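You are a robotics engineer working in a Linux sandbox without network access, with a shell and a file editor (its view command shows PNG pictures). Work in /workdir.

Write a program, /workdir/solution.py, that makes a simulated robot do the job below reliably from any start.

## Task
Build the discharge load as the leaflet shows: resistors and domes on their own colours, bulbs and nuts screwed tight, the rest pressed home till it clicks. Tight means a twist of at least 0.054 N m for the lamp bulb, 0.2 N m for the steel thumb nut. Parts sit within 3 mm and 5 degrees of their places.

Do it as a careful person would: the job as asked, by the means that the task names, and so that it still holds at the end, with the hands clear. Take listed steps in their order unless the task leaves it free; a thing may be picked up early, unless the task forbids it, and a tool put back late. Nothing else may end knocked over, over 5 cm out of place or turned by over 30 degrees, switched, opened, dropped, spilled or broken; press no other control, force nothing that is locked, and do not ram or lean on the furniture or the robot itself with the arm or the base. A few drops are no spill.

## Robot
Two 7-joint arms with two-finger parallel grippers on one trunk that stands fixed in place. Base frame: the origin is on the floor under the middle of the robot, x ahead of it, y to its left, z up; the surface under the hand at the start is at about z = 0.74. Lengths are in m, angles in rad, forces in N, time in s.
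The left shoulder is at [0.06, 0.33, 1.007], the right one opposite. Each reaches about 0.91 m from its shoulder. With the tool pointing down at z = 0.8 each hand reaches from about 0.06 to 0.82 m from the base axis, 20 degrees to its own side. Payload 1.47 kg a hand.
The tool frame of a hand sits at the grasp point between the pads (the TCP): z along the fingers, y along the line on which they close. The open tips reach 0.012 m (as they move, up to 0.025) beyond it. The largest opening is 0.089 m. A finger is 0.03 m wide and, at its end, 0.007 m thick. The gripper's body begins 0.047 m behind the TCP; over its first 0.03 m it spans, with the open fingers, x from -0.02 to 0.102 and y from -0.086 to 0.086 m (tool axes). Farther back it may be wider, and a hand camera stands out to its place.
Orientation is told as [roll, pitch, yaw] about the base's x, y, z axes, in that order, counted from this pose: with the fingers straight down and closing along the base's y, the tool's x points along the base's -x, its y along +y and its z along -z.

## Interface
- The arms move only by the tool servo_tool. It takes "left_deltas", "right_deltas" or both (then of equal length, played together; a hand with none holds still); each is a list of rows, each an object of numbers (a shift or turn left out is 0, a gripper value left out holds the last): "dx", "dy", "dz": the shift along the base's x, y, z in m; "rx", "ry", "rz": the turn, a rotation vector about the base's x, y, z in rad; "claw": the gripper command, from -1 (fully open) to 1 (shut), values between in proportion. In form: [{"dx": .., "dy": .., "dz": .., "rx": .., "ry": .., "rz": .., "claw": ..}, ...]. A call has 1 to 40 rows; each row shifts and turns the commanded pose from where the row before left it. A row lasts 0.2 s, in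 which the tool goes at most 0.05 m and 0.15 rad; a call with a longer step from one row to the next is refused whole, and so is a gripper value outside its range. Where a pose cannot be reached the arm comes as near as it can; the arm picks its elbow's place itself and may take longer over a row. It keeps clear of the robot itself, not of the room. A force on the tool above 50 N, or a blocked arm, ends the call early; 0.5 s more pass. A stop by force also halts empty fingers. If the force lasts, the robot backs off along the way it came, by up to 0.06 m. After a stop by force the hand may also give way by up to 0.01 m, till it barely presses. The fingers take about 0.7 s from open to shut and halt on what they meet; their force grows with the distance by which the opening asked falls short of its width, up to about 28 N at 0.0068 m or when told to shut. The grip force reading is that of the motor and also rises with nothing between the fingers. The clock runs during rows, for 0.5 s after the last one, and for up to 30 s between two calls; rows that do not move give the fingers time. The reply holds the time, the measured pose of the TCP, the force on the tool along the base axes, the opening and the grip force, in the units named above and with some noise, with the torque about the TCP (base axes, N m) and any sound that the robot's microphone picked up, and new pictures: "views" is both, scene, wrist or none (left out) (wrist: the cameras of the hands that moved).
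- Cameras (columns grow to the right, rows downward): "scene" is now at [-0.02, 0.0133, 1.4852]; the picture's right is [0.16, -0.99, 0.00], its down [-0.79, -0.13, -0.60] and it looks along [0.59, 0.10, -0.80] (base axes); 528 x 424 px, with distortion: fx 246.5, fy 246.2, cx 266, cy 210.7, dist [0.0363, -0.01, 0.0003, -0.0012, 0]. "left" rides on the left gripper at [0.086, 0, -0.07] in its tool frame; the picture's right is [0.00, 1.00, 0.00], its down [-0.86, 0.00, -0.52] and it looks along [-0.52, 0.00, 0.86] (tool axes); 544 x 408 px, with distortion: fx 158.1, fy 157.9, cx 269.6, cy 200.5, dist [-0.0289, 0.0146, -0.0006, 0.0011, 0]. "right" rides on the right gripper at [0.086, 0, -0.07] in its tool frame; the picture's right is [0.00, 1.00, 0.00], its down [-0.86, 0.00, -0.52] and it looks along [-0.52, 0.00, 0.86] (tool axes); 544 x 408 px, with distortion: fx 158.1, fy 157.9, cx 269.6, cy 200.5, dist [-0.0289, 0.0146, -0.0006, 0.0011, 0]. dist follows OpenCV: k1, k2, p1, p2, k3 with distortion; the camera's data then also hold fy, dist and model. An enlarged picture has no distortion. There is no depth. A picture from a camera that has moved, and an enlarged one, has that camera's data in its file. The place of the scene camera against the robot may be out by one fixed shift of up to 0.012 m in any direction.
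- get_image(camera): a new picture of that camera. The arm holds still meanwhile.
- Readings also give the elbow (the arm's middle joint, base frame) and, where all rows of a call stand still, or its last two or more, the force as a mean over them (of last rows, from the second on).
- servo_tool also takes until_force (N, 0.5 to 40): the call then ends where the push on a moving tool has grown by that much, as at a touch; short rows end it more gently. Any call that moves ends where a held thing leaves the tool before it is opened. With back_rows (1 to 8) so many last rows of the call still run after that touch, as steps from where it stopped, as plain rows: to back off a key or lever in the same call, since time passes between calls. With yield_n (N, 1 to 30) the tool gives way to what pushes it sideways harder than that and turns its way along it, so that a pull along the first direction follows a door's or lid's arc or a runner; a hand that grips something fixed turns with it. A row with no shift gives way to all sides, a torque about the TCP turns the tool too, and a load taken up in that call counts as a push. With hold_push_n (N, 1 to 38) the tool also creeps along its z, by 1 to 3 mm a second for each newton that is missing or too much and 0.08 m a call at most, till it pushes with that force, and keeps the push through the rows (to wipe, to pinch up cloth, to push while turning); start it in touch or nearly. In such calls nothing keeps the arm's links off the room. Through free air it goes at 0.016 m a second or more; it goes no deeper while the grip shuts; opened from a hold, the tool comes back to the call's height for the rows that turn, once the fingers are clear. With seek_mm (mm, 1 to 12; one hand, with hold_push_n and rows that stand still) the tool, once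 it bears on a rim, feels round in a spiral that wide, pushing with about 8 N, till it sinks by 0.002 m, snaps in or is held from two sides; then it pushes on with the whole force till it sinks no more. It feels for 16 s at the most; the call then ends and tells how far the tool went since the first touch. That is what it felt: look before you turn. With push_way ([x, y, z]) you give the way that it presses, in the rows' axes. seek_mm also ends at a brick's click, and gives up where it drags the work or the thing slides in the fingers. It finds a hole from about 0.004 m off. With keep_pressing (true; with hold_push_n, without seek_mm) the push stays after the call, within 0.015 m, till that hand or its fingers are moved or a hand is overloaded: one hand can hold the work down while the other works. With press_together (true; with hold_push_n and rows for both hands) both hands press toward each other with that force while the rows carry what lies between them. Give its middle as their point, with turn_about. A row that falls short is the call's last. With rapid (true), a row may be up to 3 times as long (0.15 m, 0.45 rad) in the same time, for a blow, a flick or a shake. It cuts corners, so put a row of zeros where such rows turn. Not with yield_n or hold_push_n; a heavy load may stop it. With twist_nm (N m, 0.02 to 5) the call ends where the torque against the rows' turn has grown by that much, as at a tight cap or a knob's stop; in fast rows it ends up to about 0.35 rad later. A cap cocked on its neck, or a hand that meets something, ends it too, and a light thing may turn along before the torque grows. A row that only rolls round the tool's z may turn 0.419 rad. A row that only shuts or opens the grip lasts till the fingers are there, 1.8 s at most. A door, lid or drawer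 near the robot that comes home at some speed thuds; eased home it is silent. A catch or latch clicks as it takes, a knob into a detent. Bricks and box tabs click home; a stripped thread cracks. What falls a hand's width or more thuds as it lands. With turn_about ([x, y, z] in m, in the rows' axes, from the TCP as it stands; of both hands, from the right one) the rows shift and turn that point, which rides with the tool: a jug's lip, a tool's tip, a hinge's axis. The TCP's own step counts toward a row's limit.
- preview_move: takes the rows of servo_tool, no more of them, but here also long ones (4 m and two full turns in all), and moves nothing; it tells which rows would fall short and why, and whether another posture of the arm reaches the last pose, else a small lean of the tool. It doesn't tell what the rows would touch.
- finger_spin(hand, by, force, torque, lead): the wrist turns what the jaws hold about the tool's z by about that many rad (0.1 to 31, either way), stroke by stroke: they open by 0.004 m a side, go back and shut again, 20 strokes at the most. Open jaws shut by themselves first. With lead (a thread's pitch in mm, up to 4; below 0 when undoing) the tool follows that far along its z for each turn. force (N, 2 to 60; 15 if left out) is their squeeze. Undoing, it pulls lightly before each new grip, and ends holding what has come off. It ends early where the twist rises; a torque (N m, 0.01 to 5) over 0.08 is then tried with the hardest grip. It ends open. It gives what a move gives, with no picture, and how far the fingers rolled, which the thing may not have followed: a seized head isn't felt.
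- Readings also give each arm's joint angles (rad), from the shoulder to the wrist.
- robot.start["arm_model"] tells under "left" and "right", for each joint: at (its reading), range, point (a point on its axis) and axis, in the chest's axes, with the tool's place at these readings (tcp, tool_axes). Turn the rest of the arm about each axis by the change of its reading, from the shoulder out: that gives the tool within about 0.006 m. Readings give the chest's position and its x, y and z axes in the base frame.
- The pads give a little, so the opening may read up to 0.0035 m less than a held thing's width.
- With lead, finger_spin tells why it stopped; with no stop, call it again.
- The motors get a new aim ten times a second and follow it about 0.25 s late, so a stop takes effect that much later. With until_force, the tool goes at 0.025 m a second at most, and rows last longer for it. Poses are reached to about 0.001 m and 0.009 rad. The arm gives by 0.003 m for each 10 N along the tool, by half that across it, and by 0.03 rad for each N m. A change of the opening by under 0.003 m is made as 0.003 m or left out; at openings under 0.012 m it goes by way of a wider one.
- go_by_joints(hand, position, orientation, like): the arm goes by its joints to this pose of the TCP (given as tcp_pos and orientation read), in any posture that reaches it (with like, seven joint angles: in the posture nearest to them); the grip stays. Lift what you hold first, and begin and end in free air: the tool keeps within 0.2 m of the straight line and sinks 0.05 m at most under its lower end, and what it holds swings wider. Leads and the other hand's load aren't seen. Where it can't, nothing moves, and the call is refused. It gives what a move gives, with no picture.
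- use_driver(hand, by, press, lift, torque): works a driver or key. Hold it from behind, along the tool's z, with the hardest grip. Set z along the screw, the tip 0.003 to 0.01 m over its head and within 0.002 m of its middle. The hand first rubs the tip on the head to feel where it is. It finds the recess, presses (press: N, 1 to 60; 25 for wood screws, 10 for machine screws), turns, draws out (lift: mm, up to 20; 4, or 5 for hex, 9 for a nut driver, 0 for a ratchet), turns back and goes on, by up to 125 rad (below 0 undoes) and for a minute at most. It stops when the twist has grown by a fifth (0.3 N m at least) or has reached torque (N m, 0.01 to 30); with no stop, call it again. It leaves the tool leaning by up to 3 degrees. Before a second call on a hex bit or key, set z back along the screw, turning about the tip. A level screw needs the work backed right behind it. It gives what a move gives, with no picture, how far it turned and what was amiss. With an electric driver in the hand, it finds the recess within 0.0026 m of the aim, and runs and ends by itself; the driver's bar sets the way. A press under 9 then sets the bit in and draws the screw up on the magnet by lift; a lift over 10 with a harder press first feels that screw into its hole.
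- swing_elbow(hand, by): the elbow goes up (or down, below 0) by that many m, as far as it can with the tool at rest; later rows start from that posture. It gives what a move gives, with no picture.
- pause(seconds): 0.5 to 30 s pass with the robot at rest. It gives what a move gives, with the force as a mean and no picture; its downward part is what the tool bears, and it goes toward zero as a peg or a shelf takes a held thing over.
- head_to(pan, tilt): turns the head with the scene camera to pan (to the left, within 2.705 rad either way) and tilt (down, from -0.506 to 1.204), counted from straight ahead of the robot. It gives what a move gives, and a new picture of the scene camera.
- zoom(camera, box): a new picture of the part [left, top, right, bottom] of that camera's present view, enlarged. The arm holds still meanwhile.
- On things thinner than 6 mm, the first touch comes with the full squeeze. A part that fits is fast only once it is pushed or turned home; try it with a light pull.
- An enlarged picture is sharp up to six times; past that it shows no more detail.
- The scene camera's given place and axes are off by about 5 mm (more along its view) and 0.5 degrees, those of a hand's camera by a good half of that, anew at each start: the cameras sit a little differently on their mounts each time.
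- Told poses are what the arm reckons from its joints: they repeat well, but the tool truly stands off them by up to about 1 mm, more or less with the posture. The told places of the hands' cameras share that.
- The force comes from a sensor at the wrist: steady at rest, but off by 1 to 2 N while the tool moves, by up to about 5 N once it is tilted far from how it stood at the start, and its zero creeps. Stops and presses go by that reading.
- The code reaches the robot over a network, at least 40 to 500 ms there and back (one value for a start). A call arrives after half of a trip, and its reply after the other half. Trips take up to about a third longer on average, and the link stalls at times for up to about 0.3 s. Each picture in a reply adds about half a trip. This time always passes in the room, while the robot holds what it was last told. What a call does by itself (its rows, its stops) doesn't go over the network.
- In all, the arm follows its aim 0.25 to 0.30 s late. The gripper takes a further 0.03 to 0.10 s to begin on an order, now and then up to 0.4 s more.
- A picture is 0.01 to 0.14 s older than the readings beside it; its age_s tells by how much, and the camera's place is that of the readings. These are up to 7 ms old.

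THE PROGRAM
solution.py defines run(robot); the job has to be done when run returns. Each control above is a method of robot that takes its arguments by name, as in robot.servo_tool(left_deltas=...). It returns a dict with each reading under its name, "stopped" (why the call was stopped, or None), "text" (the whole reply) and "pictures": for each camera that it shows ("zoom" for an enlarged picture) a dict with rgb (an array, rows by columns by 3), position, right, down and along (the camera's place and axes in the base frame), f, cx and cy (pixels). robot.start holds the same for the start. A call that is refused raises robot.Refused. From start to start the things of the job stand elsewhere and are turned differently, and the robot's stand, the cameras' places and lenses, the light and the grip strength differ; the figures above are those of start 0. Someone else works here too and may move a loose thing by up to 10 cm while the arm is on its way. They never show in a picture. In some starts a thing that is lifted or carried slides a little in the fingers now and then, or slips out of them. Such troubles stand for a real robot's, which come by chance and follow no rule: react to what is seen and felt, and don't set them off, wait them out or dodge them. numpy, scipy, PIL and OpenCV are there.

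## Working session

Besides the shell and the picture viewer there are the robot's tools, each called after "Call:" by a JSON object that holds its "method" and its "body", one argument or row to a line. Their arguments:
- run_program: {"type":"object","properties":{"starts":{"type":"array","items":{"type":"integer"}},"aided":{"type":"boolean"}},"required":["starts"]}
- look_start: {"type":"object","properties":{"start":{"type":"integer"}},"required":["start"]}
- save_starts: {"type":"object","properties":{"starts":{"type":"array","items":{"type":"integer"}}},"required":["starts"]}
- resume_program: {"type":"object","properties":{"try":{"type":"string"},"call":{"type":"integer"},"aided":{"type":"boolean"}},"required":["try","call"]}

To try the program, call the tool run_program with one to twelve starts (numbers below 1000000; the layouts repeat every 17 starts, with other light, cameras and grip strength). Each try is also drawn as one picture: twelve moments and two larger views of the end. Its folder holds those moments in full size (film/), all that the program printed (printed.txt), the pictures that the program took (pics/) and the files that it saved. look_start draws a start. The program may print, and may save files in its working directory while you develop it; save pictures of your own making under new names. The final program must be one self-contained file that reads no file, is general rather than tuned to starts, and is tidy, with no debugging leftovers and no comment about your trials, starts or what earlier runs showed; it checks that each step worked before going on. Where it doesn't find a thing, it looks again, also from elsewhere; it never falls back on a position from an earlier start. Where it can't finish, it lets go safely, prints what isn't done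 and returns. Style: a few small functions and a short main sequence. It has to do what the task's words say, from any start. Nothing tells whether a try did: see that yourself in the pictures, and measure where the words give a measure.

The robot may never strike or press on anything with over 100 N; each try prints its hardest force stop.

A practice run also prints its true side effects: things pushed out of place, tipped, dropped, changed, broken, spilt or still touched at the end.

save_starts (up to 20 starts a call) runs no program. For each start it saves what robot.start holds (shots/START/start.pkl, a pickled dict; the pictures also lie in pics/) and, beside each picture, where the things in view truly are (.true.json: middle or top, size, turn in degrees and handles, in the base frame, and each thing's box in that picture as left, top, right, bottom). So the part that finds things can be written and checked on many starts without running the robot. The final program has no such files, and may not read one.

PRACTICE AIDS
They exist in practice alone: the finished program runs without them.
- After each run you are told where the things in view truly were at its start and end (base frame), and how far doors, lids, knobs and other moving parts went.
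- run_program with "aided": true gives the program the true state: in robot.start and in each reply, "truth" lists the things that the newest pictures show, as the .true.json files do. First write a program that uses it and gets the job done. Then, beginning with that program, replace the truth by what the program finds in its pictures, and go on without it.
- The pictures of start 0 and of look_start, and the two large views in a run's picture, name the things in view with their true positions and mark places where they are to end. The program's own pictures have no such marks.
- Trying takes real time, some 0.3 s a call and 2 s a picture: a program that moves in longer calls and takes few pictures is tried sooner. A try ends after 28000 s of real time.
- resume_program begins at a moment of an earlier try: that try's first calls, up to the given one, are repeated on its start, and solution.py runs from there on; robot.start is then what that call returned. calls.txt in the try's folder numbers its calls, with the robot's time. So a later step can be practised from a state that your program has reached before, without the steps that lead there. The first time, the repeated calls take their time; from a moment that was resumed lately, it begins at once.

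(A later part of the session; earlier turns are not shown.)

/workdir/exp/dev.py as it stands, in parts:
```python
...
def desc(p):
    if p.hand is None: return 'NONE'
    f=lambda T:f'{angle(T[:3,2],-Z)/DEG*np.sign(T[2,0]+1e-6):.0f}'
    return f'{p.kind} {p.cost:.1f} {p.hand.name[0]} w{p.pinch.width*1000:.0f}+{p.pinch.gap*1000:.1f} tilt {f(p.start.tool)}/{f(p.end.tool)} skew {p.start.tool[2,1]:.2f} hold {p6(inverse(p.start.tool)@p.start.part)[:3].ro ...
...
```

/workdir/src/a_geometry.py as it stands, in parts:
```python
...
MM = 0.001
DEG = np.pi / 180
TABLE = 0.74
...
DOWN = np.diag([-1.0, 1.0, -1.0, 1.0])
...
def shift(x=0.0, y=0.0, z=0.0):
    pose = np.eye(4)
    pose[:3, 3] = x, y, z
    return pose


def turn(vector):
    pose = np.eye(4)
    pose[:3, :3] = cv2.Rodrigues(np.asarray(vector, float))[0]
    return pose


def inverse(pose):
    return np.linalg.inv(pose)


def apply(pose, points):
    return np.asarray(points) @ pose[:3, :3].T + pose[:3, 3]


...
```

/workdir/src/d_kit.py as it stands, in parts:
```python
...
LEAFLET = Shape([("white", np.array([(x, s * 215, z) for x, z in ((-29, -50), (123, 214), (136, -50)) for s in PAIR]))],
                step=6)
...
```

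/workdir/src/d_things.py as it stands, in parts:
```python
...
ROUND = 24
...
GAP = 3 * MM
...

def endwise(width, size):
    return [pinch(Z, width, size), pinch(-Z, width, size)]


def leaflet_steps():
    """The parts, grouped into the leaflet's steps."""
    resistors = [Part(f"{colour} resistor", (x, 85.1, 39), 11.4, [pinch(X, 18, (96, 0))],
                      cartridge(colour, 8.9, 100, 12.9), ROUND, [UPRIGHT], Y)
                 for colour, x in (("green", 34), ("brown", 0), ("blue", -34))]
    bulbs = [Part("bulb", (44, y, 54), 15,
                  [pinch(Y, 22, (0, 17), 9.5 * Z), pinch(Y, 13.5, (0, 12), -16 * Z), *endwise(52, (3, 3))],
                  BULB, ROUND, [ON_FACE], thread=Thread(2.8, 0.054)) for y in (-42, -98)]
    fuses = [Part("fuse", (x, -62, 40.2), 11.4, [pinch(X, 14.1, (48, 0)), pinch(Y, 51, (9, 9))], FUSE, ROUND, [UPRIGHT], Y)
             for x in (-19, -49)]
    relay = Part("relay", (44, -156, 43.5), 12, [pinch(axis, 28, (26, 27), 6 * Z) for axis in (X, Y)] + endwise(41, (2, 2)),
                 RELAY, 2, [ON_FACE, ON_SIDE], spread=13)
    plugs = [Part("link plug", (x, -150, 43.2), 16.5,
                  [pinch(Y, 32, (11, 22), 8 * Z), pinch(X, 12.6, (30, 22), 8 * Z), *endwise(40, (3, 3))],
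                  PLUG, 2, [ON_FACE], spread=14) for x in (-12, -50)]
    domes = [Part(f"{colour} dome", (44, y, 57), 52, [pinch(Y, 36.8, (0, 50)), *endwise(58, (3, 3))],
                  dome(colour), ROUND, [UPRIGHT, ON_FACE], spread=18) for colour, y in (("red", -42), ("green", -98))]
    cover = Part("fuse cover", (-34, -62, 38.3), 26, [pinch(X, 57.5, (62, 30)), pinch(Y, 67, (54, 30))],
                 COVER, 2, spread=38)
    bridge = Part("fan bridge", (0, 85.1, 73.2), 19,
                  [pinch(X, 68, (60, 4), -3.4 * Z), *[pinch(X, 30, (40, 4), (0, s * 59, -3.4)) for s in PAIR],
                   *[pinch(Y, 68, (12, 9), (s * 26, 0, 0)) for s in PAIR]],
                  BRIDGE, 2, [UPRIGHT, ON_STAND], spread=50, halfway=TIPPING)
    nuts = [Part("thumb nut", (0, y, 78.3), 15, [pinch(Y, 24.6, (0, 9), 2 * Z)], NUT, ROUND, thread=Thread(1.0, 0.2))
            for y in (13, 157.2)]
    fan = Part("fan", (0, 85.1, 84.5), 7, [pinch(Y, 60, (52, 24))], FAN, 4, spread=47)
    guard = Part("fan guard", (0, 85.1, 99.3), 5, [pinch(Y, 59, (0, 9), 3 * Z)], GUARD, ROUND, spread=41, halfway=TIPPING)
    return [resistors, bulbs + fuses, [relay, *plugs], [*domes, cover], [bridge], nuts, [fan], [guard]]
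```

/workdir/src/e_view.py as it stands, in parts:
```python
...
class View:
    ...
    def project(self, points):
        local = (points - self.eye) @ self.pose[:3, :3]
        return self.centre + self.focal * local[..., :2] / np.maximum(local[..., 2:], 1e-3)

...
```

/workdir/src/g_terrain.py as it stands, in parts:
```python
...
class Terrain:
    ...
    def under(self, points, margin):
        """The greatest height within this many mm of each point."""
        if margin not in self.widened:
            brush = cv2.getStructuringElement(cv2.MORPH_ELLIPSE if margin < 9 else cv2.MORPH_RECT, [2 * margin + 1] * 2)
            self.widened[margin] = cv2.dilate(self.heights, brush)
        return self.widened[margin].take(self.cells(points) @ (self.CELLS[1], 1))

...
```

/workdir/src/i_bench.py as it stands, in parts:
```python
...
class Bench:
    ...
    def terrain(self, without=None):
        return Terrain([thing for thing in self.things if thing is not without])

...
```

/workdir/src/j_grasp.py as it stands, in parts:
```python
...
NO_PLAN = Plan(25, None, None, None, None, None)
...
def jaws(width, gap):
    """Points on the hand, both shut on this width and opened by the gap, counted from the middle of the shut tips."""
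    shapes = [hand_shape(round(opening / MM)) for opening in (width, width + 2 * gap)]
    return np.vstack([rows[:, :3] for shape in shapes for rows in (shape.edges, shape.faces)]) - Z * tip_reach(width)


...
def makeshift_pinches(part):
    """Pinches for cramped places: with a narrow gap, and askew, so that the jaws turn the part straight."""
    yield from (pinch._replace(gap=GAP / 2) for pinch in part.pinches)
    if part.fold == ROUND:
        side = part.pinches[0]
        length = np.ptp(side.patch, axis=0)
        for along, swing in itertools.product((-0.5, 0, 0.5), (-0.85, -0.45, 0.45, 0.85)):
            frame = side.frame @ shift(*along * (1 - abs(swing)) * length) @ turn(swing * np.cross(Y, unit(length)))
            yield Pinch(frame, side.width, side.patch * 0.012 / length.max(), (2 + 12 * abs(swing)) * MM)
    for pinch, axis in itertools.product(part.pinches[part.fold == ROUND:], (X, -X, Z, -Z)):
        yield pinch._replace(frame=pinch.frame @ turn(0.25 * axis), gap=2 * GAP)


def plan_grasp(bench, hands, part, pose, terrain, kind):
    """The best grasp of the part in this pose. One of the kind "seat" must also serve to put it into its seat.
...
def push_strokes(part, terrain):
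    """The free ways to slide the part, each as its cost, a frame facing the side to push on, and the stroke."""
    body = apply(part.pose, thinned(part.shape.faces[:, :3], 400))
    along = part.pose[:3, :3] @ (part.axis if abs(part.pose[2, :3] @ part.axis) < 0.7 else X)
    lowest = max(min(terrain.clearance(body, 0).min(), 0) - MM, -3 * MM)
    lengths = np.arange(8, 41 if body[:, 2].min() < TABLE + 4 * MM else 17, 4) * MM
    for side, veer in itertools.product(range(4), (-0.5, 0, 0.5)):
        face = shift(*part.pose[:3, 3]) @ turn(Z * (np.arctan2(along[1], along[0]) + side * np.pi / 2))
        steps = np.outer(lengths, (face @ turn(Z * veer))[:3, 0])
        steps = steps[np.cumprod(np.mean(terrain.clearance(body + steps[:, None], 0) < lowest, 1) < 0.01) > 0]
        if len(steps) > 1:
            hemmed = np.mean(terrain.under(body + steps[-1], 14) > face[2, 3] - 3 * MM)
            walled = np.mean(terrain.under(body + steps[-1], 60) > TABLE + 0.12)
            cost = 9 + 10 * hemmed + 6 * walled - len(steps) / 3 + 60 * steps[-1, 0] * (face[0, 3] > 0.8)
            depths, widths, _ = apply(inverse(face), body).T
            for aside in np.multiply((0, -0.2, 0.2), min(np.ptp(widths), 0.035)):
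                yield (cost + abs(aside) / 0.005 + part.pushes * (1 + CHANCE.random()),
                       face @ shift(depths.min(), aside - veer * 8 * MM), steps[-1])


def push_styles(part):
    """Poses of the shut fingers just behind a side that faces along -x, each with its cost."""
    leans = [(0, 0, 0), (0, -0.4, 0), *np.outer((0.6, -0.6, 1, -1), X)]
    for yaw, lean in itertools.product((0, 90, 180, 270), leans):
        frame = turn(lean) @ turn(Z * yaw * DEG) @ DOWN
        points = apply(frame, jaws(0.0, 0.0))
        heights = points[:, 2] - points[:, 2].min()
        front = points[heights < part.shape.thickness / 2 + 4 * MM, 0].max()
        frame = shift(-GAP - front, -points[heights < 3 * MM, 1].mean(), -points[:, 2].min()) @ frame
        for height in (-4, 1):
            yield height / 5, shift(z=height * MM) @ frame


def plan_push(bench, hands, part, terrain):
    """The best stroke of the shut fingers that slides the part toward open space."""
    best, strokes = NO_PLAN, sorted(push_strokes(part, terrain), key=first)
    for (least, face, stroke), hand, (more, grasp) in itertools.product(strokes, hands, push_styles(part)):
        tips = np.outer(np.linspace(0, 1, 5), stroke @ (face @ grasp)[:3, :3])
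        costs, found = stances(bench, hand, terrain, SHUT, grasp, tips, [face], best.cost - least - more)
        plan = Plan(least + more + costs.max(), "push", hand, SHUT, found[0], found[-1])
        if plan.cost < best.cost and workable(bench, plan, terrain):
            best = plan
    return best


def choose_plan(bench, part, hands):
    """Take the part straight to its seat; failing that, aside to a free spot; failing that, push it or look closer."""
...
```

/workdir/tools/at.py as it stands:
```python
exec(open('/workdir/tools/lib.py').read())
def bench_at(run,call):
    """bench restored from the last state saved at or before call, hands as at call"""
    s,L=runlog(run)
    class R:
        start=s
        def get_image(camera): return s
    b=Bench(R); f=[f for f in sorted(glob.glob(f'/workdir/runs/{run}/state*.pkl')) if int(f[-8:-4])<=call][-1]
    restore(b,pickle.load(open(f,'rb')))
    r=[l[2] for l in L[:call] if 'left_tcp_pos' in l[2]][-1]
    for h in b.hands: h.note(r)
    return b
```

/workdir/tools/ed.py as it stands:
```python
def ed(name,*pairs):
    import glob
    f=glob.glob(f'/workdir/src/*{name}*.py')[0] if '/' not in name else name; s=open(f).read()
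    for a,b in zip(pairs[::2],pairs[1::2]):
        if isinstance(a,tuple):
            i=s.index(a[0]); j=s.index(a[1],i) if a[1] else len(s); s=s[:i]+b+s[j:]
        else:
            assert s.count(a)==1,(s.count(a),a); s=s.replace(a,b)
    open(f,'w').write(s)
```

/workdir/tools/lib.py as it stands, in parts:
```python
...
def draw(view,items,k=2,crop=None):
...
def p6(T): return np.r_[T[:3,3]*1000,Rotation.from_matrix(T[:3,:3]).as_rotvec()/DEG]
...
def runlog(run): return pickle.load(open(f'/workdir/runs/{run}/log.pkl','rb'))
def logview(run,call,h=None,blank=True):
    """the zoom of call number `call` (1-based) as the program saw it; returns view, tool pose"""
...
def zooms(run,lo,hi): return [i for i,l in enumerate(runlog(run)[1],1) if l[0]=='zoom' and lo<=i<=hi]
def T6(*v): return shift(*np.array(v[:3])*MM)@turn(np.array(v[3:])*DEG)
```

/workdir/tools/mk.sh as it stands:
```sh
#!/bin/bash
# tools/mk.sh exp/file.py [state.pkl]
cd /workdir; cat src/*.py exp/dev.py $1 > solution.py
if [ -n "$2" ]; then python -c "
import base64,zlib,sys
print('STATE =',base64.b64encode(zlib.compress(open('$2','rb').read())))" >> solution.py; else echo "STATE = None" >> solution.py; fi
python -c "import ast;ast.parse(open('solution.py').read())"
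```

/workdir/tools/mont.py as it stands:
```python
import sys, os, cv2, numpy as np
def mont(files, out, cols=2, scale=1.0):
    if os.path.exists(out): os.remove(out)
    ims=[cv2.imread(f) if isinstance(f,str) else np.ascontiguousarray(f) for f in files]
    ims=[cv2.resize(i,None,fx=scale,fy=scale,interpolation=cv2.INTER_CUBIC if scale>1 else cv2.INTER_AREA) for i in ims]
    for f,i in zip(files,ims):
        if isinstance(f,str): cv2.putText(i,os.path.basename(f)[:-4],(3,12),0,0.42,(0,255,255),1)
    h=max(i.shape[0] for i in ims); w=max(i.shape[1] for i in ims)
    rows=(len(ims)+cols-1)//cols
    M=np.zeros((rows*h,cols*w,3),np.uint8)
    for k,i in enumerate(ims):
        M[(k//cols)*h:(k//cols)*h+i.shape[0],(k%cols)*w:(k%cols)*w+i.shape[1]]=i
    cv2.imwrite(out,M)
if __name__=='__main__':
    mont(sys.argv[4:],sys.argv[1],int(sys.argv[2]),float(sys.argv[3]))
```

```bash
cd /workdir && grep -n "pushes" src/*.py | cut -c1-160; cat > tmp/g3.py <<'E'
exec(open('/workdir/tools/at.py').read())
note=print
b=bench_at('029_start82',144); part=b.parts[6]
part.pose=shift(.894,-.2302,.7464)@turn(np.array([86.2,-157.7,-0.6])*DEG)
T=b.terrain(without=part)
for m in range(4):
    part.misses=m; t=time.time(); choose_plan(b,part,[b.hands[1]]); print(time.time()-t)
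part.misses=0
print(desc(plan_grasp(b,b.hands,part,part.pose,T,'seat')));print(desc(plan_grasp(b,b.hands,part,part.pose,T,'aside')));print(desc(plan_push(b,b.hands,part,T)))
print(p6(b.leaflet.pose))
E
python tmp/g3.py; grep -n "LEAFLET" -A4 src/d_kit.py | head -20
```

```text
src/d_things.py:72:        self.moves = self.pushes = self.misses = 0
src/j_grasp.py:156:                yield (cost + abs(aside) / 0.005 + part.pushes * (1 + CHANCE.random()),
src/k_pick.py:125:    part.pose, part.pushes = shift(*(plan.hand.pose - plan.start.tool)[:2, 3]) @ part.pose, part.pushes + 1
plan fuse aside 13.5 r w51+6.0 tilt 61/61 skew 0.12 hold [-12.   0.  25.]
10.227273941040039
plan fuse aside 14.0 r w51+6.0 tilt 61/61 skew 0.12 hold [-12.   0.  25.]
9.94569444656372
plan fuse aside 13.8 r w51+6.0 tilt 61/61 skew 0.12 hold [-12.   0.  25.]
9.753002882003784
plan fuse aside 15.8 r w51+6.0 tilt 61/61 skew 0.12 hold [-12.   0.  25.]
10.303524732589722
NONE
aside 13.5 r w51+6.0 tilt 61/61 skew 0.12 hold [-12.   0.  25.]
NONE
[820.94  25.07 790.     0.     0.    -2.  ]
70:LEAFLET = Shape([("white", np.array([(x, s * 215, z) for x, z in ((-29, -50), (123, 214), (136, -50)) for s in PAIR]))],
71-                step=6)
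72-FUSE = cartridge("white", 7.05, 50.6, 9.7)
73-BULB = Shape([lathe("white", [(6.7, -7.5), (11, 1), (11, 17.5), (9.9, 22), (7, 25), (2.5, 26.4)]),
74-              lathe("steel", [(2.5, -25), (6.6, -22.3), (6.6, -7.5)])], step=1.2)
```

```bash
cd /workdir && tools/mk.sh exp/off.py && tail -3 solution.py
```

```text
def hook(b):
    b.steps=[[p for p in b.parts[3:10] if p.pose[0,3]>.8]]
STATE = None
```

Call:
{"method": "run_program", "body": {
  "starts": [82,74],
  "aided": true
}}

```text
start 82: the program ran to its end; ended at 1179 s after 511 calls; force stops 0; side effects: none; picture: runs/030_start82/film.png
truly, at the start (base frame, m): fan bridge middle [0.704, 0.304, 0.761], turned -99.0 degrees; green power resistor middle [0.439, 0.22, 0.749], turned -113.0 degrees; brown power resistor middle [0.582, 0.352, 0.749], turned -177.0 degrees; blue power resistor middle [0.471, 0.469, 0.749], turned 90.0 degrees; cooling fan middle [0.431, 0.367, 0.752], turned -2.0 degrees; fan guard middle [0.643, 0.479, 0.748], turned 72.0 degrees; cartridge fuse middle [0.445, 0.043, 0.747], turned 173.0 degrees; lamp bulb middle [0.596, -0.388, 0.759], turned -99.0 degrees; red lamp dome middle [0.677, -0.232, 0.758], turned 88.0 degrees; link plug middle [0.381, -0.191, 0.746], turned 133.0 degrees; steel thumb nut middle [0.744, -0.274, 0.746], turned -149.0 degrees; cartridge fuse middle [0.894, -0.231, 0.747], turned -33.0 degrees; lamp bulb middle [0.897, -0.276, 0.751], turned -120.0 degrees; green lamp dome middle [0.67, -0.562, 0.758], turned 169.0 degrees; link plug middle [0.745, -0.432, 0.746], turned 109.0 degrees; steel thumb nut middle [0.713, -0.361, 0.746], turned -154.0 degrees
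truly, at the end (base frame, m): fan bridge middle [0.704, 0.304, 0.761], turned -99.0 degrees; green power resistor middle [0.439, 0.22, 0.749], turned -113.0 degrees; brown power resistor middle [0.582, 0.352, 0.749], turned -177.0 degrees; blue power resistor middle [0.471, 0.469, 0.749], turned 90.0 degrees; cooling fan middle [0.431, 0.367, 0.752], turned -2.0 degrees; fan guard middle [0.643, 0.479, 0.748], turned 72.0 degrees; cartridge fuse middle [0.445, 0.043, 0.747], turned 173.0 degrees; lamp bulb middle [0.596, -0.388, 0.759], turned -99.0 degrees; red lamp dome middle [0.677, -0.232, 0.758], turned 88.0 degrees; link plug middle [0.381, -0.191, 0.746], turned 133.0 degrees; steel thumb nut middle [0.744, -0.274, 0.746], turned -149.0 degrees; cartridge fuse middle [0.923, -0.207, 0.747], turned -11.0 degrees; lamp bulb middle [0.647, -0.055, 0.794], turned -98.0 degrees; green lamp dome middle [0.67, -0.562, 0.758], turned 169.0 degrees; link plug middle [0.745, -0.432, 0.746], turned 109.0 degrees; steel thumb nut middle [0.713, -0.361, 0.746], turned -154.0 degrees
Stopped (fuse: the fingers cannot get at it). Not fitted: green resistor, brown resistor, blue resistor, bulb, fuse, fuse, relay, link plug, link plug, red dome, green dome, fuse cover, fan bridge, thumb nut, thumb nut, fan, fan guard

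start 74: the program ran to its end; ended at 968 s after 476 calls; force stops 1, the hardest at 50 N; side effects: none; picture: runs/030_start74/film.png
truly, at the start (base frame, m): fan bridge middle [0.78, 0.227, 0.761], turned -79.0 degrees; green power resistor middle [0.468, 0.139, 0.749], turned 58.0 degrees; brown power resistor middle [0.426, 0.371, 0.749], turned 130.0 degrees; blue power resistor middle [0.446, 0.293, 0.749], turned 180.0 degrees; cooling fan middle [0.478, 0.508, 0.752], turned -56.0 degrees; fan guard middle [0.556, 0.388, 0.748], turned 7.0 degrees; cartridge fuse middle [0.488, -0.42, 0.747], turned 119.0 degrees; lamp bulb middle [0.518, -0.499, 0.751], turned -15.0 degrees; red lamp dome middle [0.771, -0.443, 0.758], turned 0.0 degrees; link plug middle [0.659, -0.54, 0.746], turned 80.0 degrees; steel thumb nut middle [0.708, -0.051, 0.746], turned 171.0 degrees; cartridge fuse middle [0.698, -0.307, 0.747], turned 107.0 degrees; lamp bulb middle [0.526, -0.336, 0.759], turned -4.0 degrees; green lamp dome middle [0.688, -0.444, 0.758], turned -90.0 degrees; link plug middle [0.881, -0.4, 0.746], turned -22.0 degrees; steel thumb nut middle [0.742, -0.375, 0.746], turned -9.0 degrees
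truly, at the end (base frame, m): fan bridge middle [0.78, 0.227, 0.761], turned -79.0 degrees; green power resistor middle [0.468, 0.139, 0.749], turned 58.0 degrees; brown power resistor middle [0.426, 0.371, 0.749], turned 130.0 degrees; blue power resistor middle [0.446, 0.293, 0.749], turned 180.0 degrees; cooling fan middle [0.478, 0.508, 0.752], turned -56.0 degrees; fan guard middle [0.556, 0.388, 0.748], turned 7.0 degrees; cartridge fuse middle [0.488, -0.42, 0.747], turned 119.0 degrees; lamp bulb middle [0.518, -0.499, 0.751], turned -15.0 degrees; red lamp dome middle [0.771, -0.443, 0.758], turned 0.0 degrees; link plug middle [0.659, -0.54, 0.746], turned 80.0 degrees; steel thumb nut middle [0.708, -0.051, 0.746], turned 171.0 degrees; cartridge fuse middle [0.698, -0.307, 0.747], turned 107.0 degrees; lamp bulb middle [0.526, -0.336, 0.759], turned -4.0 degrees; green lamp dome middle [0.688, -0.444, 0.758], turned -90.0 degrees; link plug middle [0.881, -0.361, 0.746], turned -11.0 degrees; steel thumb nut middle [0.742, -0.375, 0.746], turned -9.0 degrees
Stopped (link plug: the fingers cannot get at it). Not fitted: green resistor, brown resistor, blue resistor, bulb, bulb, fuse, fuse, relay, link plug, link plug, red dome, green dome, fuse cover, fan bridge, thumb nut, thumb nut, fan, fan guard
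```

```bash
cd /workdir && for r in 030_start82 030_start74; do python tools/b.py $r | cut -c1-200 | head -8; done; awk -F'[][]' '$2>=132 && $2<=215' runs/030_start82/notes.txt | grep -v REFUSED | cut -c1-190; echo; awk -F'[][]' '$2>=55 && $2<=150' runs/030_start74/notes.txt | grep -v REFUSED | cut -c1-190
```

```text
62 bulb 3: aside8.8r R0.64/d1 aside7.0r R0.64/d1
87 bulb 3: seat4.8r nw R0.69/d2 seat4.7r t7.4 I7.2/0.77 sp sp sp I-1./0.89
133 fuse 6: aside12.5r R0.64/d1 aside12.2r !the fingers did not get hold of 
150 fuse 6: aside12.7r R0.68/d1 look6.9r !the fingers cannot get at it
159 fuse 6: look7.0r R0.45/d2 look8.1r !the fingers cannot get at it
173 fuse 6: look6.6r R0.52/d1 look8.0r !the fingers cannot get at it
186 fuse 6: look6.8r R0.19/d89 !it does not look like that part

62 link plug 8: aside10.2r R0.65/d1 aside10.2r [ the force on the tool passed its limit ] !the fingers did not get hold of 
79 link plug 8: aside10.3r R0.78/d0 push12.5r
93 link plug 8: push21.8r look5.0r R0.52/d1 look5.1r !the fingers cannot get at it
107 link plug 8: look5.3r R0.16/d13 !it does not look like that part
120 link plug 8: look5.8r R0.55/d1 look5.1r !the fingers cannot get at it
134 link plug 8: look5.1r R0.46/d2 NONE !it is out of reach
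147 link plug 8: S0.32 look6.1r R0.79/d3 look5.3r !the fingers cannot get at it
[133] board [-0.   0.1  0.5  0.  -0.1  0. ] 0.6153
[133] inspect [-0.  -0.  -1.  -0.   0.2  0. ] 0.891 TRUE p bulb d=[-0.5 -0.2  0.5] tilt 0 yaw -98.0 own 0
[133] ===== fuse 6
[133] plan fuse aside 12.5 r w51+6.0 tilt 61/61 skew 0.12 hold [-12.  -0.  24.]
[145] refined fuse [ 894.5 -230.1  746.4   86.3 -157.8   -0.7] [0.62 0.72 0.64 0.73 0.5  0.63] TRUE e fuse d=[-0.5 -0.9  0.6] tilt 0 yaw -33.0 own 180
[145] plan fuse aside 12.2 r w51+6.0 tilt 61/61 skew 0.12 hold [-12.  -0.  24.]
[147] at grasp [-0.7 -0.8  0.4 -0.  -0.   0.1] [-0.253  1.351  0.616  0.948  0.859  0.339 -1.909] [-0.1487  1.3777  0.4221  0.8367  1.0759  0.4312 -1.9643]
[148] width 0.0 0.051
[150] TROUBLE the fingers did not get hold of it
[150] ===== fuse 6
[150] plan fuse aside 12.7 r w51+6.0 tilt 61/61 skew 0.12 hold [-12.  -0.  24.]
[159] refined fuse [ 923.8 -206.2  747.1  -82.4  -67.   -74.1] [0.   0.01 0.68 0.72 0.5  0.69] TRUE e fuse d=[-0.8 -0.8 -0.1] tilt 157 yaw -11.0 own 96
[159] plan fuse look 6.9 r w14+3.0 tilt 60/60 skew 0.00 hold [-12.   0.  20.]
[159] TROUBLE the fingers cannot get at it
[159] ===== fuse 6
[159] plan fuse look 7.0 r w14+3.0 tilt 60/60 skew 0.00 hold [-12.   0.  20.]
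[173] refined fuse [ 923.9 -205.   746.2  -82.3  -67.2  -74.3] [0.43 0.51 0.45 0.55 0.64 0.41] TRUE e fuse d=[-0.9 -2.   0.8] tilt 157 yaw -11.0 own 96
[173] plan fuse look 8.1 r w14+3.0 tilt 60/60 skew 0.00 hold [-12.  -0.  20.]
[173] TROUBLE the fingers cannot get at it
[173] ===== fuse 6
[173] plan fuse look 6.6 r w14+3.0 tilt 60/60 skew 0.00 hold [-12.  -0.  20.]
[186] refined fuse [ 923.6 -206.1  746.9  -82.1  -67.3  -74.2] [0.5  0.59 0.52 0.6  0.67 0.5 ] TRUE e fuse d=[-0.6 -0.9  0.1] tilt 157 yaw -11.0 own 96
[186] plan fuse look 8.0 r w14+3.0 tilt 60/60 skew 0.00 hold [-12.  -0.  20.]
[186] TROUBLE the fingers cannot get at it
[186] ===== fuse 6
[186] plan fuse look 6.8 r w14+3.0 tilt 60/60 skew 0.00 hold [-12.  -0.  20.]
[197] refined fuse [ 920.5 -206.1  835.6 -122.8   -9.4  125.2] [0.   0.   0.19 0.37 0.67 0.14] TRUE e fuse d=[  2.5  -0.9 -88.6] tilt 157 yaw -11.0 own 89
[197] TROUBLE it does not look like that part
[197] ===== fuse 6
[197] plan fuse look 7.5 r w14+3.0 tilt 60/60 skew 0.00 hold [-12.  -0.  20.]
[210] refined fuse [ 923.9 -205.2  746.8  -82.4  -67.   -74.2] [0.53 0.62 0.54 0.62 0.52 0.51] TRUE e fuse d=[-0.9 -1.8  0.2] tilt 157 yaw -11.0 own 96
[210] plan fuse look 8.9 r w14+3.0 tilt 60/60 skew 0.00 hold [-12.   0.  20.]
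[210] TROUBLE the fingers cannot get at it
[210] ===== fuse 6
[210] plan fuse look 7.6 r w14+3.0 tilt 60/60 skew 0.00 hold [-12.   0.  20.]

[62] lost ['stand']
[62] ===== link plug 8
[62] plan link plug aside 10.2 r w40+6.0 tilt 28/28 skew -0.01 hold [-12.   0.  21.]
[74] refined link plug [ 881.2 -399.2  746.7   85.9   56.9  -85.2] [0.65 0.7  0.64 0.7  0.84 0.65] TRUE k plug d=[-0.2 -0.8 -0.7] tilt 90 yaw -22.0 own 90
[74] plan link plug aside 10.2 r w40+6.0 tilt 30/30 skew -0.00 hold [-12.   0.  19.]
[76] at grasp [-0.5 -0.2 -0.1  0.1 -0.2  0.4] [-0.058  1.288 -0.051  0.775  0.017  0.553  0.082] [-0.0747  1.2703 -0.0104  0.8482 -0.0472  0.494   0.1057]
[77] stopped: servo_tool stopped in row 1 (right hand): the force on the tool passed its limit at 50 N (the readings are from after the stop); the commanded pose is now the measured one
[77] width 0.0248 0.04
[79] TROUBLE the fingers did not get hold of it
[79] ===== link plug 8
[79] plan link plug aside 10.3 r w40+6.0 tilt 30/30 skew -0.00 hold [-12.   0.  19.]
[89] refined link plug [ 882.  -390.6  745.7   76.8   64.7  -76.4] [0.77 0.84 0.78 0.84 0.52 0.77] TRUE k plug d=[-0.  -0.4  0.3] tilt 90 yaw -10.0 own 90
[89] plan link plug push 12.5 r w0+0.0 tilt 34/34 skew -0.00 hold [-12. -13.  21.] stroke [-12.8  37.9   0. ]
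[91] at grasp [ 0.2 -0.  -0.4  0.1 -0.1  0.2] [-0.079  1.229 -0.058  0.923  0.01   0.393  0.086] [-0.0512  1.1819 -0.0625  1.0156 -0.0231  0.3481  0.1357]
[93] ===== link plug 8
[93] plan link plug push 21.8 r w0+0.0 tilt 34/34 skew -0.56 hold [-18.   4.  21.] stroke [7.5 9.4 0. ]
[102] plan link plug look 5.0 r w40+3.0 tilt 30/30 skew 0.00 hold [-12.   0.  21.]
[107] refined link plug [ 881.8 -361.   746.4   76.9   63.8  -78.5] [0.52 0.68 0.5  0.66 0.81 0.52] TRUE k plug d=[-0.8 -0.  -0.4] tilt 90 yaw -11.0 own 89
[107] plan link plug look 5.1 r w40+3.0 tilt 29/29 skew 0.01 hold [-12.   0.  21.]
[107] TROUBLE the fingers cannot get at it
[107] ===== link plug 8
[107] plan link plug look 5.3 r w40+3.0 tilt 44/44 skew 0.01 hold [-12.  -0.  21.]
[120] refined link plug [ 892.6 -365.5  749.9   96.3   -9.    -3.6] [0.03 0.12 0.16 0.28 0.83 0.11] TRUE k plug d=[-11.6   4.5  -3.9] tilt 90 yaw -11.0 own 97
[120] TROUBLE it does not look like that part
[120] ===== link plug 8
[120] plan link plug look 5.8 r w40+3.0 tilt 29/29 skew 0.01 hold [-12.   0.  21.]
[134] refined link plug [ 881.6 -360.7  745.8   79.5   59.   -74.3] [0.5  0.61 0.55 0.65 0.64 0.49] TRUE k plug d=[-0.6 -0.3  0.2] tilt 90 yaw -11.0 own 90
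[134] plan link plug look 5.1 r w40+3.0 tilt 35/35 skew 0.01 hold [-12.  -0.  21.]
[134] TROUBLE the fingers cannot get at it
[134] ===== link plug 8
[134] plan link plug look 5.1 r w40+3.0 tilt 35/35 skew 0.01 hold [-12.  -0.  21.]
[147] refined link plug [ 882.1 -360.5  744.    81.9   68.3  -74.3] [0.01 0.05 0.46 0.58 0.85 0.  ] TRUE k plug d=[-1.1 -0.5  2. ] tilt 90 yaw -11.0 own 96
[147] plan link plug NONE
[147] TROUBLE it is out of reach
[147] ===== link plug 8
```

```bash
cd /workdir && ls runs/030_start74/film runs/030_start74/pics | head -60 | tr '\n' ' '; python tools/mont.py tmp/a.png 2 1 $(ls runs/030_start74/film/* | tail -2)
```

```text
runs/030_start74/film: 00_0s.png 01_25s.png 02_50s.png 03_104s.png 04_141s.png 05_198s.png 06_352s.png 07_413s.png 08_492s.png 09_665s.png 10_806s.png 11_968s.png  runs/030_start74/pics: 000_left.json 000_left.png 000_right.json 000_right.png 000_scene.json 000_scene.png 001_left.json 001_left.png 002_right.json 002_right.png 008_scene.json 008_scene.png 009_zoom.json 009_zoom.png 010_zoom.json 010_zoom.png 011_zoom.json 011_zoom.png 012_zoom.json 012_zoom.png 013_zoom.json 013_zoom.png 014_zoom.json 014_zoom.png 015_zoom.json 015_zoom.png 020_zoom.json 020_zoom.png 025_zoom.json 025_zoom.png 029_zoom.json 029_zoom.png 033_zoom.json 033_zoom.png 037_zoom.json 037_zoom.png 045_zoom.json 045_zoom.png 050_zoom.json 050_zoom.png 053_zoom.json 053_zoom.png 057_zoom.json 057_zoom.png 062_zoom.json 
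```

View /workdir/runs/030_start74/film.png

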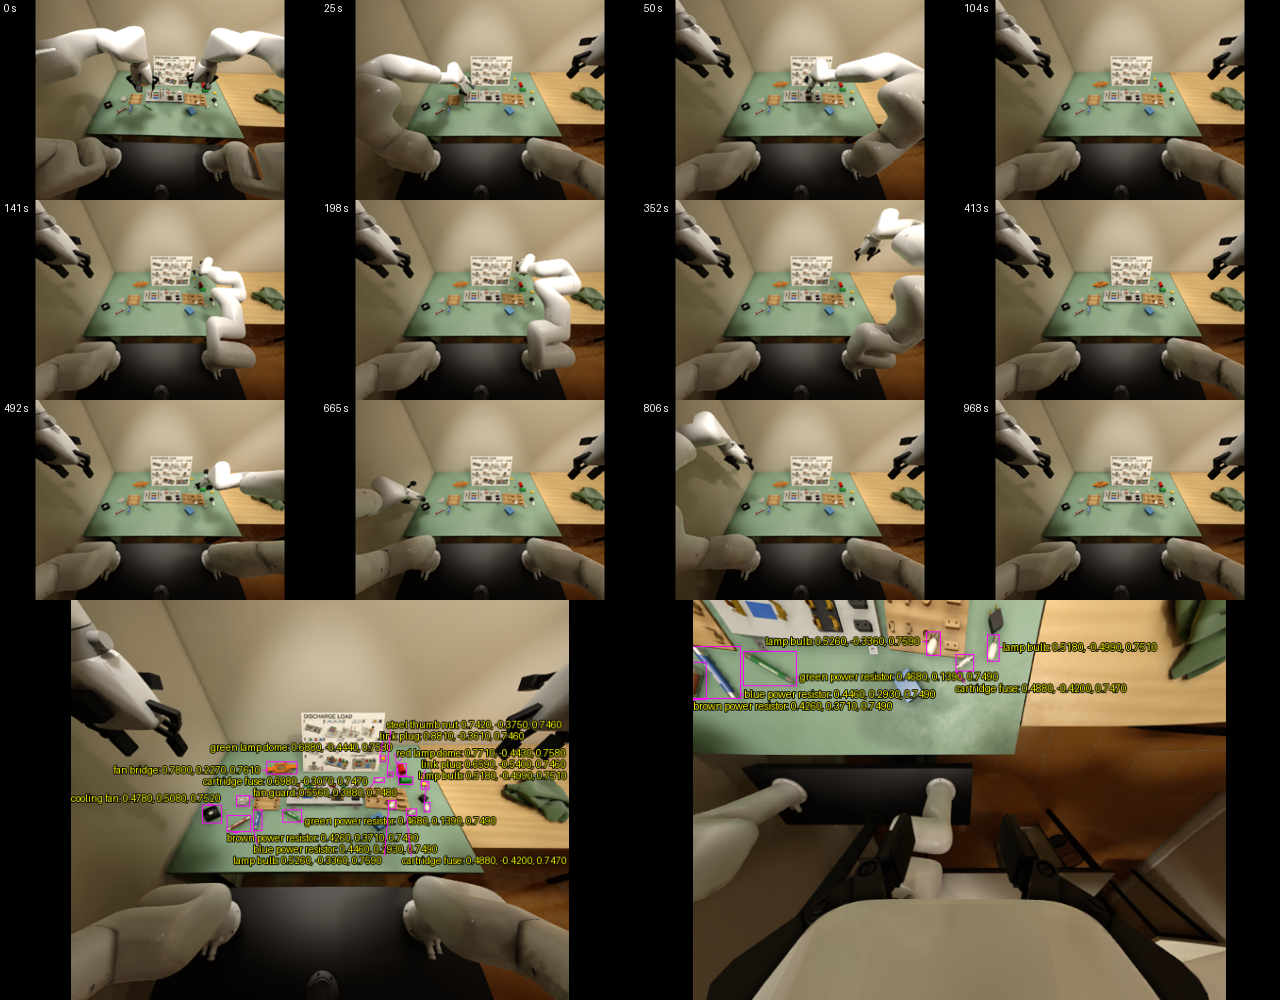

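```bash
cd /workdir && cat tools/lib.py | head -70; ls runs/030_start74/pics | grep png | tr '\n' ' ' | cut -c300-1200
```

```text
import sys,glob,pickle,time
sys.path.insert(0,'/workdir/tools')
for f in sorted(glob.glob('/workdir/src/*.py')): exec(compile(open(f).read(),f,'exec'))
exec(open('/workdir/exp/dev.py').read())
note=lambda *a: None
from cam import load
from mont import mont
np.set_printoptions(precision=2,suppress=True,linewidth=200)
def draw(view,items,k=2,crop=None):
    im=cv2.resize(np.clip(view.rgb,0,255).astype(np.uint8)[...,::-1],None,fx=k,fy=k,interpolation=cv2.INTER_CUBIC); allp=[]
    for shape,pose in items:
        p,n=view.outline(shape,pose); uv=(view.project(apply(pose,p))+0.5)*k-0.5; allp.append(uv)
        for a in uv: cv2.circle(im,(int(a[0]*16),int(a[1]*16)),12,(255,0,255),-1,cv2.LINE_AA,4)
    if crop:
        a=np.concatenate(allp); c=(a.min(0)+a.max(0))/2 if len(a) else view.size*k/2
        im=cv2.getRectSubPix(im,crop,(float(round(c[0])),float(round(c[1]))))
    return im
_view_of=view_of
def bal(p,pose,folder,cam):
    cast=lens_of(load(f'{folder}/000_{cam}.png'))[3]; px=p['rgb'][::4,::4]; mat=px[is_mat(px/cast)]
    if len(mat)>400: cast=np.percentile(mat,70,axis=0)/MAT
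    return _view_of(p,pose,1/cast)
def vf(f,cam='scene'):
    p=load(f); return bal(p,camera_pose(p),f.rsplit('/',1)[0],cam)
def pv(run,n): return vf(glob.glob(f'/workdir/runs/{run}/pics/{n:03d}_*.png')[0])
def p6(T): return np.r_[T[:3,3]*1000,Rotation.from_matrix(T[:3,:3]).as_rotvec()/DEG]
import functools as _ft
@_ft.cache
def runlog(run): return pickle.load(open(f'/workdir/runs/{run}/log.pkl','rb'))
def logview(run,call,h=None,blank=True):
    """the zoom of call number `call` (1-based) as the program saw it; returns view, tool pose"""
    s,L=runlog(run); zs=[i for i,l in enumerate(L,1) if l[0]=='zoom' and l[2]]; call=max(i for i in zs if i<=call)
    f=sorted(glob.glob(f'/workdir/runs/{run}/pics/*_zoom.png'),key=lambda f:int(f.split('/')[-1].split('_')[0]))[-len(zs):][zs.index(call)]
    st=pickle.load(open(sorted(glob.glob(f'/workdir/runs/{run}/state*.pkl'))[0],'rb'))
    cam=L[call-1][1]['camera']; p=dict(L[call-1][2]['pictures']['zoom'],rgb=load(f)['rgb'])
    if cam=='scene': return bal(p,camera_pose(p)@st['sc'],f.rsplit('/',1)[0],cam),None
    H=st['hands'][cam=='right']; lift=shift(z=H[5] if len(H)>5 else 0)
    v=bal(p,lift@camera_pose(p)@H[1],f.rsplit('/',1)[0],cam); r=L[call-2][2]
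    T=lift@shift(*r[cam+'_tcp_pos'])@turn(Rotation.from_euler('xyz',r[cam+'_orientation']).as_rotvec())@DOWN
    for _,c in hand_solids(r[cam+'_width'])[:9]: v.blank(apply(T,c*MM),1+int(v.focal*0.012))
    return v,T
def zooms(run,lo,hi): return [i for i,l in enumerate(runlog(run)[1],1) if l[0]=='zoom' and lo<=i<=hi]
def T6(*v): return shift(*np.array(v[:3])*MM)@turn(np.array(v[3:])*DEG)
png 066_scene.png 067_zoom.png 068_zoom.png 069_zoom.png 070_zoom.png 071_zoom.png 072_zoom.png 073_zoom.png 079_zoom.png 082_zoom.png 087_zoom.png 100_zoom.png 102_zoom.png 106_zoom.png 119_zoom.png 121_zoom.png 127_zoom.png 134_zoom.png 136_zoom.png 141_zoom.png 149_zoom.png 151_zoom.png 156_zoom.png 163_zoom.png 165_zoom.png 170_zoom.png 174_scene.png 175_zoom.png 176_zoom.png 177_zoom.png 178_zoom.png 179_zoom.png 180_zoom.png 181_zoom.png 188_zoom.png 190_zoom.png 193_zoom.png 198_scene.png 199_zoom.png 200_zoom.png 201_zoom.png 202_zoom.png 203_zoom.png 204_zoom.png 205_zoom.png 211_zoom.png 213_zoom.png 218_zoom.png 223_scene.png 224_zoom.png 225_zoom.png 226_zoom.png 227_zoom.png 228_zoom.png 229_zoom.png 230_zoom.png 234_zoom.png 237_zoom.png 241_zoom.png 246_zoom.png 249_zoom.png 252_zoom.png 258_zoom.png 262_zoom.png 266_zoom.png 270_zoom.png 273_zoom.png 278_zoom.png 287_zoom.
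```

```bash
cd /workdir && cat > tmp/g4.py <<'E'
exec(open('/workdir/tools/at.py').read())
ims=[]
for run,lo,hi in (('030_start74',95,120),('030_start82',133,170)):
    b=bench_at(run,lo); print(p6(b.leaflet.pose))
    zs=[z for z in zooms(run,lo,hi) if np.ptp(runlog(run)[1][z-1][1]['box'][::2])>120][:2]
    for z in zs:
        v,T=logview(run,z); im=draw(v,[],k=1)
        C=apply(b.leaflet.pose,LEAFLET.edges[:,:3]); C=C[apply(inverse(v.pose),C)[:,2]>.02]
        for a in v.project(C): cv2.circle(im,(int(a[0]),int(a[1])),1,(255,0,255),-1)
        ims.append(cv2.resize(im,(544,408)))
print(len(ims)); cv2.imwrite('tmp/a.png',np.vstack([np.hstack(ims[:2]),np.hstack(ims[2:4])]))
E
python tmp/g4.py
```

```text
[ 796.71 -106.85  790.      0.      0.      0.  ]
[820.87  24.6  790.     0.     0.    -2.  ]
4
```

View /workdir/tmp/a.png

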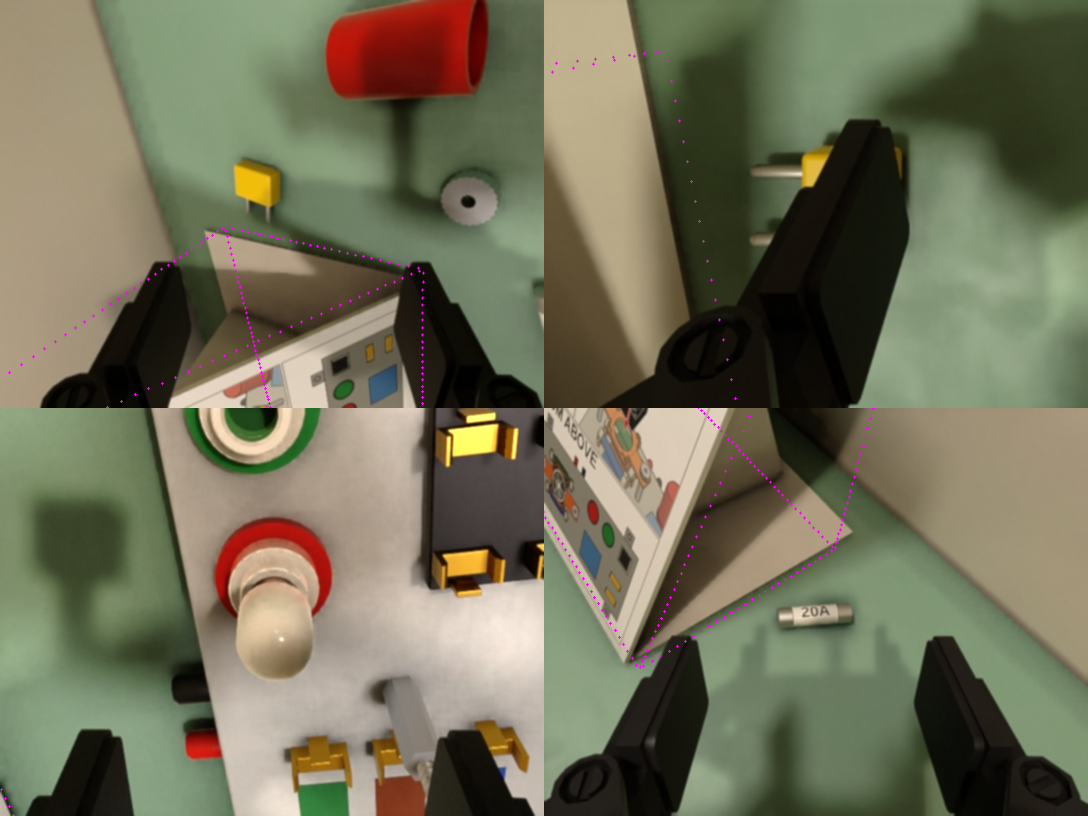

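```bash
cd /workdir && grep -n "RELAY =\|PLUG =" -A3 src/d_kit.py | head -12; grep -n "thickness" src/*.py | cut -c1-200; cat > tmp/e1.py <<'E'
exec(open('/workdir/tools/ed.py').read())
ed('j_grasp',
("def push_styles(part):","def plan_push"),
'''def push_styles(part):
    """Poses of the shut fingers just behind a side of the part that faces along -x, each with its cost."""
    top = np.ptp(apply(part.pose, part.shape.corners)[:, 2])
    leans = [(0, 0), (25, 0), (25, 90), (25, -90), (40, 0), (55, 0)]
    for heading, (tilt, roll) in itertools.product(range(0, 360, 30), leans):
        frame = turn(Z * heading * DEG) @ turn(Y * tilt * DEG) @ turn(Z * roll * DEG) @ DOWN
        points = apply(frame, jaws(0.0, 0.0))
        low = points[points[:, 2] < points[:, 2].min() + max(top - 3 * MM, 4 * MM)]
        front = low[low[:, 0] > low[:, 0].max() - 4 * MM]
        for height in (-4, 1):
            yield (height / 5 + (heading % 90 > 0),
                   shift(-GAP - front[:, 0].max(), -front[:, 1].mean(), height * MM - low[:, 2].min()) @ frame)


''',
"""    best, strokes = NO_PLAN, sorted(push_strokes(part, terrain), key=first)
""","""    best, strokes = NO_PLAN, sorted(push_strokes(part, terrain), key=first)
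""",
"""            walled = np.mean(terrain.under(body + steps[-1], 60) > TABLE + 0.12)
            cost = 9 + 10 * hemmed + 6 * walled - len(steps) / 3 + 60 * steps[-1, 0] * (face[0, 3] > 0.8)
""","""            walled = [np.mean([terrain.under(body + step, margin) > TABLE + 0.12 for margin in (30, 60, 90)])
                      for step in (0, steps[-1])]
            cost = 9 + 10 * (hemmed + walled[1] - walled[0]) - len(steps) / 3 + 60 * steps[-1, 0] * (face[0, 3] > 0.8)
""",
"""    for pinch, axis in itertools.product(part.pinches[part.fold == ROUND:], (X, -X, Z, -Z)):
        yield pinch._replace(frame=pinch.frame @ turn(0.25 * axis), gap=2 * GAP)
""","""    else:
        for pinch, axis in itertools.product(part.pinches, (X, -X, Z, -Z)):
            yield pinch._replace(frame=pinch.frame @ turn(0.25 * axis), gap=2 * GAP)
""")
E
python tmp/e1.py; grep -n "def plan_push" -B3 -A3 src/j_grasp.py; python tmp/g3.py
```

```text
75:PLUG = Shape([bevelled("yellow", (13, 32), (-4, 20), 1.1),
76-              *[rod("steel", 1.9, (-19.8, -4), (0, s * 9.5), 12) for s in PAIR]], step=1.2)
77:RELAY = Shape([bevelled("black", (28, 28), (-8.5, 20.5), 0.7), box("steel", (4, 22), flat(20.5)),
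78-               *[box("brass", (0.8, 4.6), (-20.4, -8.5), (s * 8, t * 8)) for s, t in CORNERS]], step=1.2)
79-NUT = Shape([rod("steel", 12.3, (-2.5, 6.5)), rod("steel", 6, (-6.5, -2.5)),
80-             *[rod("shade", 3.2, flat(s * 6.5), sides=12) for s in PAIR]], step=1.2)
src/c_shapes.py:61:        self.thickness, self.girth, _ = np.sort(np.ptp(self.corners, axis=0))
src/f_find.py:122:            places = sight[list({np.argmax(ground.clearance(sight, margin) < shape.thickness / 2 + 4 * MM)
src/j_grasp.py:167:        front = points[heights < part.shape.thickness / 2 + 4 * MM, 0].max()
173-                   shift(-GAP - front[:, 0].max(), -front[:, 1].mean(), height * MM - low[:, 2].min()) @ frame)
174-
175-
176:def plan_push(bench, hands, part, terrain):
177-    """The best stroke of the shut fingers that slides the part toward open space."""
178-    best, strokes = NO_PLAN, sorted(push_strokes(part, terrain), key=first)
179-    for (least, face, stroke), hand, (more, grasp) in itertools.product(strokes, hands, push_styles(part)):
plan fuse push 6.7 r w0+0.0 tilt 55/55 skew 0.00 hold [-22. -12.   7.] stroke [-39.9    2.81   0.  ]
7.086300373077393
plan fuse push 6.7 r w0+0.0 tilt 55/55 skew 0.00 hold [-22. -12.   7.] stroke [-39.9    2.81   0.  ]
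7.0919835567474365
plan fuse push 6.7 r w0+0.0 tilt 55/55 skew 0.00 hold [-22. -12.   7.] stroke [-39.9    2.81   0.  ]
6.964010953903198
plan fuse push 6.7 r w0+0.0 tilt 55/55 skew 0.00 hold [-22. -12.   7.] stroke [-39.9    2.81   0.  ]
7.034111738204956
NONE
aside 16.7 r w14+12.2 tilt 42/42 skew -0.18 hold [-14.  -3.  25.]
push 6.7 r w0+0.0 tilt 55/55 skew 0.00 hold [-22. -12.   7.] stroke [-39.9    2.81   0.  ]
[820.94  25.07 790.     0.     0.    -2.  ]
```

```bash
cd /workdir && cat > tmp/e1.py <<'E'
exec(open('/workdir/tools/ed.py').read())
ed('d_things',
"""def endwise(width, size):
    return [pinch(Z, width, size), pinch(-Z, width, size)]
""","""def endwise(*measures):
    return [pinch(Z, *measures), pinch(-Z, *measures)]
""",
"*endwise(40, (3, 3))","*endwise(24, (11, 20), 8 * Z)")
E
python tmp/e1.py; cat > tmp/g5.py <<'E'
exec(open('/workdir/tools/at.py').read())
note=print
for run,c,k,poses in (('030_start74',70,8,[(881.2,-399.2,746.7,85.9,56.9,-85.2),(882,-390.6,745.7,76.8,64.7,-76.4),(881.8,-361,746.4,76.9,63.8,-78.5)]),
   ('030_start82',140,6,[(923.8,-206.2,747.1,-82.4,-67,-74.1),(870,-235,746.4,86.3,-157.8,-.7)])):
    b=bench_at(run,c); part=b.parts[k]
    for p in poses:
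        part.pose=T6(*p); t=time.time()
        try: choose_plan(b,part,b.hands)
        except Trouble as e: print(e)
        print(round(time.time()-t))
E
python tmp/g5.py; tools/mk.sh exp/off.py
```

```text
plan link plug aside 3.6 r w24+3.0 tilt 30/30 skew -0.00 hold [-12.  -8.  23.]
3
plan link plug aside 3.4 r w24+3.0 tilt 30/30 skew -0.01 hold [-12.  -8.  23.]
3
plan link plug push 3.9 r w0+0.0 tilt 40/40 skew 0.00 hold [-21. -11.  14.] stroke [-38.21 -11.82   0.  ]
6
plan fuse look 6.0 r w14+3.0 tilt 60/60 skew 0.00 hold [-12.  -0.  20.]
14
plan fuse seat 7.0 r w51+3.0 tilt 60/0 skew -0.01 hold [-12.   0.  21.]
2
```

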